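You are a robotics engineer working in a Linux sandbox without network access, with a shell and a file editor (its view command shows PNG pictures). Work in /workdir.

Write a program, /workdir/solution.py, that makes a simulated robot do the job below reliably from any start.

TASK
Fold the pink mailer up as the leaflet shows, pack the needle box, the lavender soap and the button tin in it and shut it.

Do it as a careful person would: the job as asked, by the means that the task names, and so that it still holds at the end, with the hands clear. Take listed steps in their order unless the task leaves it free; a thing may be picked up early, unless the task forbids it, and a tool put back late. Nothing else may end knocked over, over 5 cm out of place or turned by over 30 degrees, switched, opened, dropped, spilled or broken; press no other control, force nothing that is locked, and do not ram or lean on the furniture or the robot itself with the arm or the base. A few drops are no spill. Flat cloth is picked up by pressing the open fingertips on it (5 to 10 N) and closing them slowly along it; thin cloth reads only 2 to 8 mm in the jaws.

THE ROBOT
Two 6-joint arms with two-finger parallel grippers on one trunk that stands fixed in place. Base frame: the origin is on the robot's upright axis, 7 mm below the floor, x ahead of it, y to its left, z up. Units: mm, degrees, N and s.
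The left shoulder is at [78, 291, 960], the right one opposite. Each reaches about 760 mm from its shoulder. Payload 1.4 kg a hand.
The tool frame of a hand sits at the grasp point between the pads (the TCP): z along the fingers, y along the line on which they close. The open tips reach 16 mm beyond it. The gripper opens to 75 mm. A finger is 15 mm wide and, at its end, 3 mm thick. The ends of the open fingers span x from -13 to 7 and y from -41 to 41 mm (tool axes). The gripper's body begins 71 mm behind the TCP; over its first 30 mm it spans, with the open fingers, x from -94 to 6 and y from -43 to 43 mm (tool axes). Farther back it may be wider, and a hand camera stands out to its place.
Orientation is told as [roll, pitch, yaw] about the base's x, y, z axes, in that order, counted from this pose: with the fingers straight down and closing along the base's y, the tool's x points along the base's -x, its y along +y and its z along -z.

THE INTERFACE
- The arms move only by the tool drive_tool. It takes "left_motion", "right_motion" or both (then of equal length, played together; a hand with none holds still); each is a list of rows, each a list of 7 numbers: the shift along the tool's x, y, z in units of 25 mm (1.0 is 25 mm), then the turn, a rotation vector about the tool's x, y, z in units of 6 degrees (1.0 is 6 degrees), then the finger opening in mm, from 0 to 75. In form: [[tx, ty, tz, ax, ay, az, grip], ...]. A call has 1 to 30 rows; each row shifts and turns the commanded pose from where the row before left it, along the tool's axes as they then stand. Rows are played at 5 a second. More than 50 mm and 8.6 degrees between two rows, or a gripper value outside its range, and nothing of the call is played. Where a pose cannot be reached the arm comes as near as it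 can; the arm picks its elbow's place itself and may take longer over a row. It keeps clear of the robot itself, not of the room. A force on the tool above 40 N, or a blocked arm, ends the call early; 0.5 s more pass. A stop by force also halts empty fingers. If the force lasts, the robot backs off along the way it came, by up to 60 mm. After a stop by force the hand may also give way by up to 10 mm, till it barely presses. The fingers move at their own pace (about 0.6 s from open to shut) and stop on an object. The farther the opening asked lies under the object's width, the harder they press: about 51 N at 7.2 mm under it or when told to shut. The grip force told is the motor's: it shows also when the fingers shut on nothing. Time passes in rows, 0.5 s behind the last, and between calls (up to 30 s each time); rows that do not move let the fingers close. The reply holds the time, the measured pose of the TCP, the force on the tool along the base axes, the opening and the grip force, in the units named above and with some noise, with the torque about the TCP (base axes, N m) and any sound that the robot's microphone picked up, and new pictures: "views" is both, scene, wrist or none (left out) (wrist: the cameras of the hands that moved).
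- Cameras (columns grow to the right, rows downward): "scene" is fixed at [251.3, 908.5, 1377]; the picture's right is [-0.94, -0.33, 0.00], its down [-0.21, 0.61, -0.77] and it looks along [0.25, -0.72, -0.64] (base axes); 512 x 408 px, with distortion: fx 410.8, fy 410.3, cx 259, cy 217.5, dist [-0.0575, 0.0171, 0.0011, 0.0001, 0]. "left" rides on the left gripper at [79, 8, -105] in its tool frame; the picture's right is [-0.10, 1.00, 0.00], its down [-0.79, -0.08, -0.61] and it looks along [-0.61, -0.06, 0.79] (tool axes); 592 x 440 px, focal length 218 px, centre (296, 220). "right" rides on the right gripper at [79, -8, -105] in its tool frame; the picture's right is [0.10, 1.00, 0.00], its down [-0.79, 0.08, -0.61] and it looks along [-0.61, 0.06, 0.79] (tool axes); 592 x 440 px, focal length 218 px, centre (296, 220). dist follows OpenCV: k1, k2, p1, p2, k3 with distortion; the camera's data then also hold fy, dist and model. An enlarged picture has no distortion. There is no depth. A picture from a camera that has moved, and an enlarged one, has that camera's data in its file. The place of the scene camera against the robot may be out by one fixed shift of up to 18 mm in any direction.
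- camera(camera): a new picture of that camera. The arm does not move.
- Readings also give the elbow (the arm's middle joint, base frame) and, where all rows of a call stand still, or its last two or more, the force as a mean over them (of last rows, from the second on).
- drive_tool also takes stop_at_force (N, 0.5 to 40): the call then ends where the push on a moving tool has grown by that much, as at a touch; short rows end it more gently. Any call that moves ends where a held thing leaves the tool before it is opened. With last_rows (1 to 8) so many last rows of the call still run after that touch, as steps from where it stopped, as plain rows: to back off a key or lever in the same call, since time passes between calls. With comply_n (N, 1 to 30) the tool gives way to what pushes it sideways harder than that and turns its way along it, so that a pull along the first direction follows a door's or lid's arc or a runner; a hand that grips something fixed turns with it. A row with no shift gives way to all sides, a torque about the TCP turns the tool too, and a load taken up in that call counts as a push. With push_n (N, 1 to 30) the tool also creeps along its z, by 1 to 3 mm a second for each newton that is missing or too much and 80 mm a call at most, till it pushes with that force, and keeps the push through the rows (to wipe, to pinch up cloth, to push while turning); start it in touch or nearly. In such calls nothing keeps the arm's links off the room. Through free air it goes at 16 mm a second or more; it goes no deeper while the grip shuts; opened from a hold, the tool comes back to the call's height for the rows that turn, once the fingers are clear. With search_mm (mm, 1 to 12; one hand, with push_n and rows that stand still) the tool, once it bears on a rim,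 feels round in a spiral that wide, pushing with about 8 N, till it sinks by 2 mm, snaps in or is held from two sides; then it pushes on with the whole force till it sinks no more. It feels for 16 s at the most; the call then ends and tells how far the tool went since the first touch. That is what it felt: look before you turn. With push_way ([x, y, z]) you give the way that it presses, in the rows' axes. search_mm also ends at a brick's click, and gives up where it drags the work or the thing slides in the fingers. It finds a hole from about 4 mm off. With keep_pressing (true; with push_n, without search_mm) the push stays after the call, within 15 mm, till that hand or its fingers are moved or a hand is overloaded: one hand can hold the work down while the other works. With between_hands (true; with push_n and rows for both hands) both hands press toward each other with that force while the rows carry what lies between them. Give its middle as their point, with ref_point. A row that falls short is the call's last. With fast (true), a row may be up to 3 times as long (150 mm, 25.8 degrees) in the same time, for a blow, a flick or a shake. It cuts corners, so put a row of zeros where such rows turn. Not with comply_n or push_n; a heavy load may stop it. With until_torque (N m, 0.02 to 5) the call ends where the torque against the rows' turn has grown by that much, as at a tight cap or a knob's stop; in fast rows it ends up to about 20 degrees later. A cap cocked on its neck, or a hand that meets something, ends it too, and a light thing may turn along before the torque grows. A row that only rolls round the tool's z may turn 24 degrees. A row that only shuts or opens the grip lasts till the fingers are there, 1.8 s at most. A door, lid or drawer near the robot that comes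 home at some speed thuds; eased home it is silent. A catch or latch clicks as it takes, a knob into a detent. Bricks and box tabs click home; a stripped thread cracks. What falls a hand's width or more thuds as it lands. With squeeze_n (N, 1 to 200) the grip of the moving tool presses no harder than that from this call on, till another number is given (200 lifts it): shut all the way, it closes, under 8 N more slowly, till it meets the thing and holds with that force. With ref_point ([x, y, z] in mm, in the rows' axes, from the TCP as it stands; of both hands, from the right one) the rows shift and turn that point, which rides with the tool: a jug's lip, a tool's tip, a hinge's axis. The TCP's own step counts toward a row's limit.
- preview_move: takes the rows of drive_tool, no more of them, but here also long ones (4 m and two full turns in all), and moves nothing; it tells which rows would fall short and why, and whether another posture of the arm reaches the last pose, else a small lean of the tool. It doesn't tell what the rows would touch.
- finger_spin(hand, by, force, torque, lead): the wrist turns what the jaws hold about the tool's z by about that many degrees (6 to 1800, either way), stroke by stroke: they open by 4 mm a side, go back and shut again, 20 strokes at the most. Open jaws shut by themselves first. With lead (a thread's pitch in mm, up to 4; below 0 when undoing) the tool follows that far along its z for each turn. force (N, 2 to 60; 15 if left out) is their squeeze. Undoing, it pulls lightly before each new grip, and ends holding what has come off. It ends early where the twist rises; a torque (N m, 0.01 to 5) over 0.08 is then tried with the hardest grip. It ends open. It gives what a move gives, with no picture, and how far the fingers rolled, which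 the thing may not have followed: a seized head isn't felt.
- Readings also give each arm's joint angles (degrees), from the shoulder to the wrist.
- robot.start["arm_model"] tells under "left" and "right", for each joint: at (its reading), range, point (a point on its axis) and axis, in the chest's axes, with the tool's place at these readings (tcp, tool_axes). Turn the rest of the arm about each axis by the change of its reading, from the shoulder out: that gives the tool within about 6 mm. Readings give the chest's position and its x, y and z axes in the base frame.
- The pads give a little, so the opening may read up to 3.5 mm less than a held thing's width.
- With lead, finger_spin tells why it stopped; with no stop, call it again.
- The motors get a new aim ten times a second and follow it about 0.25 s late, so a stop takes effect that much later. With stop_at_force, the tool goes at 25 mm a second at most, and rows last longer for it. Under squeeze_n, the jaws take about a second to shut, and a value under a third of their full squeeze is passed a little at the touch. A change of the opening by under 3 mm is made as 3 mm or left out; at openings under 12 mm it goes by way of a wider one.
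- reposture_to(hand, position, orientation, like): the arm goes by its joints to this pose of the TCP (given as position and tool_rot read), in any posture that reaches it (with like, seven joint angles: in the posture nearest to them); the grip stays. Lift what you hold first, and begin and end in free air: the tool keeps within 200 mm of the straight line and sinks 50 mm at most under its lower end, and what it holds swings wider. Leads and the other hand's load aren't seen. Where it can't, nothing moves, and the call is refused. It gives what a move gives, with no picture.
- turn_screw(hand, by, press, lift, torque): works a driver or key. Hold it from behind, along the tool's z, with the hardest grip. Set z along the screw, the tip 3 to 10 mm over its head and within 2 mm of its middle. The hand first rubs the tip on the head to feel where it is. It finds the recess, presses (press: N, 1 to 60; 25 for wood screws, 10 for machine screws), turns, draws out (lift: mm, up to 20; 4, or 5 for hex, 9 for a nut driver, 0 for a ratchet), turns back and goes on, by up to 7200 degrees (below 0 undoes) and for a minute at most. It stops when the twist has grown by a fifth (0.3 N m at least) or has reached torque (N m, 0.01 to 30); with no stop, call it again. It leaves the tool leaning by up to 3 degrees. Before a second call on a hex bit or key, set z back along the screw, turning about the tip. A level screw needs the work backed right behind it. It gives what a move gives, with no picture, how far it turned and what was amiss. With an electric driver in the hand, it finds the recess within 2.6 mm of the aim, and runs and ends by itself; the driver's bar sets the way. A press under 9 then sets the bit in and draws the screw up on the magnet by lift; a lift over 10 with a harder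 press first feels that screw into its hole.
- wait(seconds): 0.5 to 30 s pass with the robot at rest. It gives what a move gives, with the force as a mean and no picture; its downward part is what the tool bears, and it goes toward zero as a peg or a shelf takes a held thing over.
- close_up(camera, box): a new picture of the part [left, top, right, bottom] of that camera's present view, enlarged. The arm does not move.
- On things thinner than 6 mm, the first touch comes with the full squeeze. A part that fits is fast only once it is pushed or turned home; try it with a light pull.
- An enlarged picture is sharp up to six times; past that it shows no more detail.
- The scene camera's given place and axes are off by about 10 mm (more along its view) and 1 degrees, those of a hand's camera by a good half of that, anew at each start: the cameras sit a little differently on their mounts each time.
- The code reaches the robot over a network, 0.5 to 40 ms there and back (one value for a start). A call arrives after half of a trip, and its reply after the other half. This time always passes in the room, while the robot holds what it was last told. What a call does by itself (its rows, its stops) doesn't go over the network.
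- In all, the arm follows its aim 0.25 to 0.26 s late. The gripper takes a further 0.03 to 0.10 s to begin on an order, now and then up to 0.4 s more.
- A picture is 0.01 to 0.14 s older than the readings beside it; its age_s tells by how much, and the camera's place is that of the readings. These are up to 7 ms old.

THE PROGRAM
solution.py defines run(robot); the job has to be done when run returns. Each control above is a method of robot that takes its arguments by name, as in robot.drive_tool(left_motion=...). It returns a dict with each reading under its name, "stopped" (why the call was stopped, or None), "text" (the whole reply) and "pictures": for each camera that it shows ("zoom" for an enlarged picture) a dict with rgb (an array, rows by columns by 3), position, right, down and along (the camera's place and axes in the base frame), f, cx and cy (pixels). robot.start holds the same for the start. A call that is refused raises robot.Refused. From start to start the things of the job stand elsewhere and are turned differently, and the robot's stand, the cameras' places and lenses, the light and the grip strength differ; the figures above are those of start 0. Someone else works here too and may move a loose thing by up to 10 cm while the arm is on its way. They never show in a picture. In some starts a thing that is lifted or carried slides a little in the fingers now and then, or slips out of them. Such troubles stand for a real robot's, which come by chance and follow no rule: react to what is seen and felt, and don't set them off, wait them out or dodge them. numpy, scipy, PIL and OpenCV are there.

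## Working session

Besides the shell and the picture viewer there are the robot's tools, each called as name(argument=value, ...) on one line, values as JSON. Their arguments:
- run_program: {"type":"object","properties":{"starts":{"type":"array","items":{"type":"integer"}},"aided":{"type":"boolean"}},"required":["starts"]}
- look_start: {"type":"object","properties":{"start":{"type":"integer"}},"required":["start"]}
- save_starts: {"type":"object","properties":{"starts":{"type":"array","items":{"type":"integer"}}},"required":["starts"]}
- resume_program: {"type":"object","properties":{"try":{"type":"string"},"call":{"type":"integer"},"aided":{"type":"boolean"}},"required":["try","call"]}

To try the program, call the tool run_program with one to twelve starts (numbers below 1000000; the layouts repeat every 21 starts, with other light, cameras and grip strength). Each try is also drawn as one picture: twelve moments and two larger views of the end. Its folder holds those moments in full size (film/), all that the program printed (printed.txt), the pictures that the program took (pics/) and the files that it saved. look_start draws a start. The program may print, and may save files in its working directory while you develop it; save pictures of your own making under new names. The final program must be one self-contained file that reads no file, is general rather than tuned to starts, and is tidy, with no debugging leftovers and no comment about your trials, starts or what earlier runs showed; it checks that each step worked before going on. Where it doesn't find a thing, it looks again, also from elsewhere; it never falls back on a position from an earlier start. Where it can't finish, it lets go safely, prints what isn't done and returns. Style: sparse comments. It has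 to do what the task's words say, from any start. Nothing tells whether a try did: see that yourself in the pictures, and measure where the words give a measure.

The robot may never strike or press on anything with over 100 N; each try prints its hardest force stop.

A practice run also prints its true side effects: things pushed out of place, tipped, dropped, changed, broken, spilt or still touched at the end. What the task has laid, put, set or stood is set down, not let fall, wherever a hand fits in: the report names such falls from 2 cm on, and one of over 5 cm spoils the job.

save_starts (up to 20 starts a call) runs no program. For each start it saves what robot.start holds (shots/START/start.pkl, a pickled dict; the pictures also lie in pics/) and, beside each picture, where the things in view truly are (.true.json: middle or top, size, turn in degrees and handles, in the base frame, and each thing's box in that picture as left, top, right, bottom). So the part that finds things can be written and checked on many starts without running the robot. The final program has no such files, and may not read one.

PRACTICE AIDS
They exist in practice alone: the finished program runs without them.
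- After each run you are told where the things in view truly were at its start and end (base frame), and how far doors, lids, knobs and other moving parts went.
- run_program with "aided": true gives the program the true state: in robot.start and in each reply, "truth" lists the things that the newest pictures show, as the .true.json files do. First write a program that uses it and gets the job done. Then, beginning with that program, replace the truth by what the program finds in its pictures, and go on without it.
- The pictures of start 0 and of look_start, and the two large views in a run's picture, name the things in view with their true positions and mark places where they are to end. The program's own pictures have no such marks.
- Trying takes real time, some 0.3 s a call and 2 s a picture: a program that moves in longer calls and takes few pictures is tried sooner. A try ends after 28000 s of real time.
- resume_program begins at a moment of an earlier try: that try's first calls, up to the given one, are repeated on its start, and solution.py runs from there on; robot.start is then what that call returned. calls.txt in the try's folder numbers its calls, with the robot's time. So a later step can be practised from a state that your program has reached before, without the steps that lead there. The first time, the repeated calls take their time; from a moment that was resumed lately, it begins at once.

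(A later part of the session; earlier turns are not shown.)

```bash
cd /workdir && wc -l src/*.py exp/dbg.py exp/feas.py && cat build.sh
```

```text
  139 src/10_base.py
  170 src/20_arm.py
  176 src/30_model.py
  241 src/40_vision.py
  210 src/45_plan.py
   57 src/50_survey.py
  172 src/55_strokes.py
  118 src/60_work.py
  200 src/70_job.py
   93 exp/dbg.py
   46 exp/feas.py
 1622 total
#!/bin/bash
cd /workdir; cat src/*.py exp/dbg.py > /tmp/l.py
if [ -z "$1" ]; then cat src/*.py > solution.py; else cat /tmp/l.py "$@" > solution.py; fi
python3 -m py_compile solution.py
```

```bash
cd /workdir && cat src/10_base.py src/20_arm.py src/30_model.py
```

```text
"""Fold the pink mailer, pack the three things in it and shut it.

Lengths are in mm, angles in degrees, forces in N. The mailer's own axes are u (along its
length), v (from the front wall to the lid) and w (up), counted from the middle of its floor.
"""
import contextlib
import itertools
import re

import cv2
import numpy as np
from scipy import ndimage
from scipy.spatial import distance
from scipy.spatial.transform import Rotation


class Trouble(Exception):
    """A step did not work."""


def vec(*values):
    return np.array(values, float)


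X, Y, Z = np.eye(3)
DOWN = np.diag([-1.0, 1.0, -1.0])


def cos(angle):
    return np.cos(np.radians(angle))


def sin(angle):
    return np.sin(np.radians(angle))


def unit(v):
    return v / max(np.linalg.norm(v), 1e-9)


def heading(angle):
    return vec(cos(angle), sin(angle), 0)


def bearing(v):
    return np.degrees(np.arctan2(v[1], v[0]))


def wrap(angle):
    return (angle + 180) % 360 - 180


def turn(vector):
    """The matrix of a rotation vector."""
    return cv2.Rodrigues(np.radians(np.asarray(vector, float)))[0]


def turn_of(matrix):
    return Rotation.from_matrix(matrix).as_rotvec(degrees=True)


def spin(axis, angles):
    """The matrices of turns about one axis."""
    x, y, z = axis
    twist, angles = np.array([[0, -z, y], [z, 0, -x], [-y, x, 0]]), np.radians(angles)[..., None, None]
    return np.eye(3) + np.sin(angles) * twist + (1 - np.cos(angles)) * (twist @ twist)


def angle_to(ways, way):
    return np.degrees(np.arccos(np.clip(ways @ unit(way), -1, 1)))


def attitude(fingers, camera_side):
    """Tool axes with the fingers along one way and the camera toward another."""
    z = unit(fingers)
    x = unit(camera_side - z * (camera_side @ z))
    return np.stack([x, np.cross(z, x), z], 1)


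# ---------------------------------------------------------------- kinematics

SHOULDER = {'left': vec(60, 300, 960), 'right': vec(60, -300, 960)}
UPPER_ARM, FOREARM, WRIST = 264.0, np.hypot(60, 245), 74.0
TIP = vec(-2, 0, 16)
WRIST_TO_TIP = vec(44, 0, 166.5) + TIP
JOINT_LOW = vec(-148, -88, 2, -88, -88, -118)
JOINT_HIGH = vec(148, 118, 175, 88, 88, 118)
LINK_WEIGHTS = vec(0, 31, 9, 4, 4.1, 0)


def chain(side, q):
    """The fingertips' place, the tool's axes and each joint's (point, axis), for one posture or many."""
    q = np.moveaxis(q, -1, 0)
    axes = spin(Z, q[0])
    point = SHOULDER[side] + 20 * axes[..., 0]
    joints = [(SHOULDER[side], Z)]
    for angle, link in zip(q[1:4], (UPPER_ARM * Z, vec(-60, 0, 245), WRIST * Z)):
        joints.append((point, axes[..., 1]))
        axes = axes @ spin(Y, angle)
        point = point + axes @ link
    joints.append((point, -axes[..., 0]))
    axes = axes @ spin(-X, q[4]) @ spin(Z, q[5])
    joints.append((point, axes[..., 2]))
    return point + axes @ WRIST_TO_TIP, axes, joints


def solve(side, tip, axes):
    """Joint angles for one pose or many, and the degrees left to the nearest limit (below 0: out of reach)."""
    x, y, z = np.moveaxis(tip - axes @ WRIST_TO_TIP - SHOULDER[side], -1, 0)
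    swing = np.arctan2(y, x)
    axes = spin(-Z, np.degrees(swing)) @ axes
    pitch = np.arctan2(axes[..., 0, 2], axes[..., 2, 2]) % (2 * np.pi)
    r, h = np.hypot(x, y) - 20 - WRIST * np.sin(pitch), z - WRIST * np.cos(pitch)
    stretch = (r * r + h * h - UPPER_ARM ** 2 - FOREARM ** 2) / (2 * UPPER_ARM * FOREARM)
    bend = np.arccos(np.clip(stretch, -1, 1))
    lift = np.arctan2(r, h) - np.arctan2(FOREARM * np.sin(bend), UPPER_ARM + FOREARM * np.cos(bend))
    elbow = bend + np.arctan2(60, 245)
    axes = spin(-Y, np.degrees(pitch)) @ axes
    sway, roll = np.arctan2(axes[..., 1, 2], axes[..., 2, 2]), np.arctan2(-axes[..., 0, 1], axes[..., 0, 0])
    q = np.degrees(np.stack([swing, lift, elbow, pitch - lift - elbow, sway, roll], -1))
    slack = np.degrees(bend) - 12 - 100 * np.maximum(stretch - 1, 0)
    return q, np.minimum(np.minimum(q - JOINT_LOW, JOINT_HIGH - q).min(-1), slack)


def torques(side, q, push, spot=0 * Z):
    """The joints' torques (N m) that press with the fingertips, or with a spot that lies some way from them."""
    tip, axes, joints = chain(side, q)
    tip = tip + axes @ spot
    return np.stack([(np.cross(tip - point, push) * axis).sum(-1) for point, axis in joints], -1) / 1000


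def own_weight(side, q):
    """The joints' torques (N m) that bear the arm."""
    _, axes, joints = chain(side, q)
    points, ways = np.array(joints).transpose(1, 0, 2)
    links = np.array([0 * Z, *np.diff(points[1:5], axis=0), 100 * axes[:, 2], 0 * Z]) * LINK_WEIGHTS[:, None]
    return (np.cross(np.cumsum(links[::-1], 0)[::-1], Z) * ways).sum(1) / 1000


# ---------------------------------------------------------------- arms

STIFFNESS = vec(80, 80, 80, 10, 10, 10)
TYPICAL_LAG, GEAR_LOSS = vec(0.37, 0.65, 0.6, 0.52, 0.7, 0.6), 0.16
TIP_MARKS = np.array([[3.0, -38.7, 14.5], [3.0, 38.7, 14.5]])


class Arm:
    """One arm. Its poses are true poses of the fingertips: joint offsets and friction are made up for."""

    def __init__(self, side, reply):
        self.side = side
        self.offsets = np.zeros(6)
        self.mount = np.zeros(6)
        self.lag, self.sag = TYPICAL_LAG.copy(), np.zeros(6)
        self.read(reply)
        self.grip, self.spot, self.load, self.unsure = self.width, 0 * Z, 0, False
        self.restart()

    def read(self, reply):
        axes = Rotation.from_euler('xyz', reply[self.side + '_tool_rot'], degrees=True).as_matrix() @ DOWN
        self.reading = np.array(reply[self.side + '_position'], float) + axes @ TIP, axes
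        self.q = solve(self.side, *self.reading)[0]
        self.felt = np.array(reply[self.side + '_contact_force'], float)
        self.width = float(reply[self.side + '_width'])

    def restart(self):
        self.command = self.reading
        self.aim = self.pose
        self.push, self.way, self.trim = np.zeros(3), np.zeros(6), np.zeros(6)

    @property
    def pose(self):
        return chain(self.side, self.q + self.offsets)[:2]

    @property
    def tip(self):
        return self.pose[0]

    def pressing(self, way):
        """How hard the fingertips press one way, from how far they stand off their aim."""
        levers = torques(self.side, self.q, way)
        return self.push @ way + (self.aim[0] - self.tip) @ way / max(1000 * levers @ (levers / STIFFNESS), 4)

    def joints_for(self, tip, axes):
        q, slack = solve(self.side, tip, axes)
        q = q - self.offsets
        return q, np.minimum(slack + 2, np.minimum(q - JOINT_LOW, JOINT_HIGH - q).min(-1))

    def slack(self, tip, axes):
        return self.joints_for(tip, axes)[1]

    def plan(self, path):
        """One state for each row along waypoints that may name at, axes, push, spot, grip, step and rows."""
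        (tip, axes), push, grip, way, trim = self.aim, self.push, self.grip, self.way, self.trim
        last, spot, states = self.joints_for(tip, axes)[0], self.spot, []
        for point in path:
            shift, swing = point.get('at', tip) - tip, turn_of(axes.T @ point.get('axes', axes))
            more, grip, spot = point.get('push', push) - push, point.get('grip', grip), point.get('spot', spot)
            count = int(np.ceil(max(point.get('rows', 1), np.linalg.norm(shift) / point.get('step', 25),
                                    np.linalg.norm(swing) / 7.5)))
            for _ in range(count):
                tip, axes, push = tip + shift / count, axes @ turn(swing / count), push + more / count
                q, slack = self.joints_for(tip, axes)
                way = np.clip(way + (q - last) / 0.12, -1, 1)
                trim, last = trim * np.exp(-abs(q - last) / 2), q
                loads = torques(self.side, q, push, spot), own_weight(self.side, q)
                press, weight = np.degrees(loads / STIFFNESS)
                target = q + (self.lag + GEAR_LOSS * abs(press + weight)) * way + self.sag + trim + press
                if slack < 0:
                    raise Trouble(f'the {self.side} hand does not reach {tip.round()}')
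                target = np.clip(target, np.maximum(JOINT_LOW + 0.7, [-180, -180, 20, -180, -180, -180]),
                                 JOINT_HIGH - 0.7)
                states.append(dict(command=chain(self.side, target)[:2], aim=(tip, axes),
                                   push=push, grip=grip, spot=spot, way=way, trim=trim))
        return states

    def nudge(self):
        """Lean on the joints that stuck short of the aim."""
        error = self.joints_for(*self.aim)[0] - self.q
        off = abs(error) > vec(0.08, 0.08, 0.1, 0.15, 0.2, 0.5)
        leaning = np.sign(error) * self.way > 0.9
        self.trim = np.where(off, np.where(leaning, np.clip(self.trim + 0.7 * error, -1, 1), 0), self.trim)
        self.way = np.where(off, np.sign(error), self.way)


def row_toward(start, end):
    """The longest allowed row from one commanded pose toward another, and the pose that it ends in."""
    tcp, axes = start[0] - start[1] @ TIP, start[1]
    shift, swing = end[0] - end[1] @ TIP - tcp, turn_of(axes.T @ end[1])
    count = int(max(np.linalg.norm(shift) / 49, np.linalg.norm(swing) / 8.4)) + 1
    row = [*(axes.T @ shift / count / 25).tolist(), *(swing / count / 6).tolist()]
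    axes = axes @ turn(swing / count)
    return row, end if count == 1 else (tcp + shift / count + axes @ TIP, axes)


class Rig:
    """The robot: both arms and the cameras."""

    def __init__(self, robot):
        self.robot = robot
        self.left, self.right = self.arms = Arm('left', robot.start), Arm('right', robot.start)
        self.scene_mount = np.zeros(6)
        self.reply, self.clicks = robot.start, 0

    def other(self, arm):
        return self.right if arm is self.left else self.left

    def take(self, reply):
        self.reply = reply
        self.clicks += str(reply.get('heard')).count('click')
        for arm in self.arms:
            arm.read(reply)

    def move(self, arm, *path, **options):
        self.move_together({arm: path}, **options)

    def move_together(self, paths, **options):
        plans = {arm: arm.plan(path) for arm, path in paths.items()}
        due, length = 0, max(len(plan) for plan in plans.values())
        while due < length:
            motion, numbers = {arm.side + '_motion': [] for arm in plans}, []
            while due < length and len(numbers) < 30:
                states = [plan[min(due, len(plan) - 1)] for plan in plans.values()]
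                for arm, state in zip(plans, states):
                    row, command = row_toward(arm.command, state['command'])
                    motion[arm.side + '_motion'].append(row + [float(state['grip'])])
                    vars(arm).update(state, command=command)
                numbers.append(due)
                due += all(arm.command is state['command'] for arm, state in zip(plans, states))
            self.take(self.robot.drive_tool(**motion, **options))
            stop = self.reply['stopped']
            hitch = stop or ''.join(self.reply[key] for key in self.reply if 'out of reach' in key)
            for arm in (self.arms if stop else plans if hitch else ()):
                arm.command, arm.unsure = arm.reading, True
                if 'left the tool' not in hitch:
                    arm.restart()
            if 'left the tool' in hitch:  # card slides in the fingers, too: whoever carries checks the grip
                due = numbers[min(int(re.search(r'row (\d+)|$', hitch)[1] or 30), len(numbers)) - 1]
                plans = {arm: plans.get(arm) or arm.plan([{}]) for arm in self.arms}
            elif hitch:
                raise Trouble(hitch)

    def confirm(self, arm):
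        """A stop changes the robot's commanded pose: set it to a known one again."""
        if arm.unsure:
            tip, axes = arm.command
            angles = Rotation.from_matrix(axes @ DOWN).as_euler('xyz', degrees=True)
            with contextlib.suppress(self.robot.Refused):
                self.take(self.robot.reposture_to(hand=arm.side, position=(tip - axes @ TIP).tolist(),
                                                  orientation=angles.tolist()))
                arm.unsure = False

    def settle(self, arm, within=1.2, tries=3):
        for _ in range(tries):
            if np.linalg.norm(arm.tip - arm.aim[0]) < within:
                return
            arm.nudge()
            self.move(arm, {})

    def view(self, arm=None, box=None):
        """A new picture from a hand's camera, or else from the scene camera."""
        name = arm.side if arm else 'scene'
        if box is None:
            picture = self.robot.camera(camera=name)['pictures'][name]
        else:
            picture = self.robot.close_up(camera=name, box=[int(edge) for edge in box])['pictures']['zoom']
        return View(picture, self, arm)


# ---------------------------------------------------------------- the mailer's shape

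CARD = 2.8
HALF_LENGTH, HALF_DEPTH, HEIGHT = 98.4, 56.5, 73.0


def both_halves(half):
    return half + [(-u, v) for u, v in reversed(half)]


def cut_blank():
    """The panels of the flat blank, parents first: name -> (parent, point on the crease, its axis, outline)."""
    ear = [(95, 60), (144.5, 60), (148.4, 64), (148.4, 111.7), (123.3, 125.8), (95, 127.5)]
    wing = [(87, 132.7), (98.8, 134.3), (109, 138), (118, 143.2), (130.5, 153.3), (142, 165.4),
            (152.3, 179.5), (152.3, 210.7), (87, 234)]
    panels = {
        'floor': (None, (0, 0), X, both_halves([(98.4, -56.5), (98.4, 56.5)])),
        'front': ('floor', (0, -56.5), -X, both_halves([(4, -119), (9.7, -124), (11.3, -129.3),
                                                        (95, -129.3), (95, -56.5)])),
        'back': ('floor', (0, 56.5), X, both_halves([(95, 56.5), (95, 129.8)])),
        'lid': ('back', (0, 129.8), X, both_halves([(87, 129.8), (87, 239.4)])),
        'tuck': ('lid', (0, 239.4), X, both_halves([(83.3, 239.4), (83.3, 285), (82, 293), (76.5, 301.3),
                                                    (69.5, 305.9), (61, 307.5)])),
    }
    for s in (-1, 1):
        for name, parent, crease, outline in (
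                ('front ear', 'front', 95, [(u, -v) for u, v in reversed(ear)]),
                ('back ear', 'back', 95, ear),
                ('wing', 'lid', 87, wing),
                ('outer', 'floor', 98.4, [(98.4, -58), (171.4, -58), (171.4, 58), (98.4, 58)]),
                ('top', ('outer', s), 171.4, [(171.4, -54), (178.2, -54), (178.2, 54), (171.4, 54)]),
                ('inner', ('top', s), 178.2, [(178.2, -53.7), (251, -50.8), (251, -41), (254.3, -39),
                                              (254.3, -21), (251, -19), (251, 19), (254.3, 21),
                                              (254.3, 39), (251, 41), (251, 50.8), (178.2, 53.7)])):
            panels[name, s] = (parent, (s * crease, 0), -s * Y, [(s * u, v) for u, v in outline[::s]])
    return {name: (parent, vec(*pivot, 0), axis, np.array(outline, float))
            for name, (parent, pivot, axis, outline) in panels.items()}


PANELS = cut_blank()
NAMES = list(PANELS)
CREASES = NAMES[1:]


def edge_samples(spacing=5.0):
    """Points along the panels' outlines: panel number, place and outward way in the flat blank."""
    samples = []
    for number, (_, _, _, outline) in enumerate(PANELS.values()):
        for a, b in zip(outline, np.roll(outline, -1, 0)):
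            count = int(np.linalg.norm(b - a) / spacing)
            along = unit(b - a)
            samples += [(number, *(a + (b - a) * (i + 0.5) / count), 0, along[1], -along[0], 0)
                        for i in range(count)]
    samples = np.array(samples)
    return samples[:, 0].astype(int), samples[:, 1:4], samples[:, 4:]


def panel_chart():
    """The flat blank at 2 px/mm, each panel drawn with its number."""
    chart = np.full((1400, 1400), 255, np.uint8)
    for number, (_, _, _, outline) in enumerate(PANELS.values()):
        cv2.fillPoly(chart, [np.round(outline * 2 + 700).astype(np.int32)], number)
    return chart


EDGE_PANEL, EDGE_POINT, EDGE_OUTWARD = edge_samples()
CHART = panel_chart()
CHART_GAPS = np.array([ndimage.distance_transform_edt(CHART[::2, ::2] != number) for number in range(len(NAMES))],
                      np.float32)


class Mailer:
    """Where the mailer is and how far each crease is folded."""

    def __init__(self, state):
        self.state = np.array(state, float)  # x, y, z, yaw, roll about the front crease, the creases

    @property
    def centre(self):
        return self.state[:3].copy()

    @property
    def table(self):
        return self.state[2] - CARD / 2

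    @property
    def yaw(self):
        return self.state[3]

    @property
    def pose(self):
        return self.state[[0, 1, 3]]

    @property
    def axes(self):
        return turn(Z * self.yaw)

    def __getitem__(self, crease):
        return self.state[5 + CREASES.index(crease)]

    def __setitem__(self, crease, angle):
        self.state[5 + CREASES.index(crease)] = angle

    def folded(self, angles):
        copy = Mailer(self.state)
        for crease, angle in angles.items():
            copy[crease] = angle
        return copy

    def moved(self, x, y, yaw):
        return Mailer([x, y, self.state[2], yaw, *self.state[4:]])

    def rolled(self, angle):
        """The mailer with its front wall flat on the table and all the rest raised about that crease."""
        copy = self.folded({'front': angle})
        copy.state[4] = angle
        return copy

    def at(self, u, v, w):
        return self.centre + self.axes @ vec(u, v, w)

    def way(self, u, v, w=0):
        return self.axes @ vec(u, v, w)

    def local(self, point):
        return (point - self.centre) @ self.axes

    def placements(self):
        """For each panel, the turn and the shift that take it from the flat blank to its place."""
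        turns = [self.axes @ turn(X * self.state[4])]
        shifts = [self.at(0, -HALF_DEPTH, 0) + HALF_DEPTH * turns[0][:, 1]]
        for name, angle in zip(CREASES, self.state[5:]):
            parent, pivot, axis, _ = PANELS[name]
            i, fold = NAMES.index(parent), turn(axis * angle)
            turns.append(turns[i] @ fold)
            shifts.append(shifts[i] + turns[i] @ (pivot - fold @ pivot))
        return np.array(turns), np.array(shifts)

    def on(self, panel, u, v, w=0):
        """Where a point of the flat blank is now, and its panel's axes."""
        turns, shifts = self.placements()
        i = NAMES.index(panel)
        return shifts[i] + turns[i] @ vec(u, v, w), turns[i]

    def cast(self, eye, rays):
        """How far along each ray each panel is met (inf where it is missed)."""
        reach = np.full((len(NAMES), len(rays)), np.inf)
        for number, (axes, shift) in enumerate(zip(*self.placements())):
            start, way = (eye - shift) @ axes, rays @ axes
            far = -start[2] / np.where(abs(way[:, 2]) < 1e-9, 1e-9, way[:, 2])
            spot = np.clip((start[:2] + way[:, :2] * far[:, None]) * 2 + 700.5, 0, 1399).astype(int)
            met = (far > 0) & (CHART[spot[:, 1], spot[:, 0]] == number)
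            reach[number, met] = far[met]
        return reach

    def distance(self, points, skip=()):
        """How far points are from the card."""
        least = np.full(points.shape[:-1], 75, np.float32)
        for name, gaps, axes, shift in zip(NAMES, CHART_GAPS, *self.placements()):
            if name not in skip:
                height = abs(points @ axes[:, 2] - shift @ axes[:, 2])
                near = height < least
                u, v = np.clip((points[near] - shift) @ axes[:, :2] + 350.5, 0, 699).astype(int).T
                least[near] = np.minimum(least[near], np.hypot(gaps[v, u], height[near]))
        return least - CARD / 2


class Thing:
    """One of the things to pack: its size, its place in the mailer and where it was last seen."""

    def __init__(self, name, size, slot):
        self.name, self.size, self.slot = name, vec(*size), slot
        self.round = size[0] == size[1]
        self.top, self.yaw = None, 0.0
```

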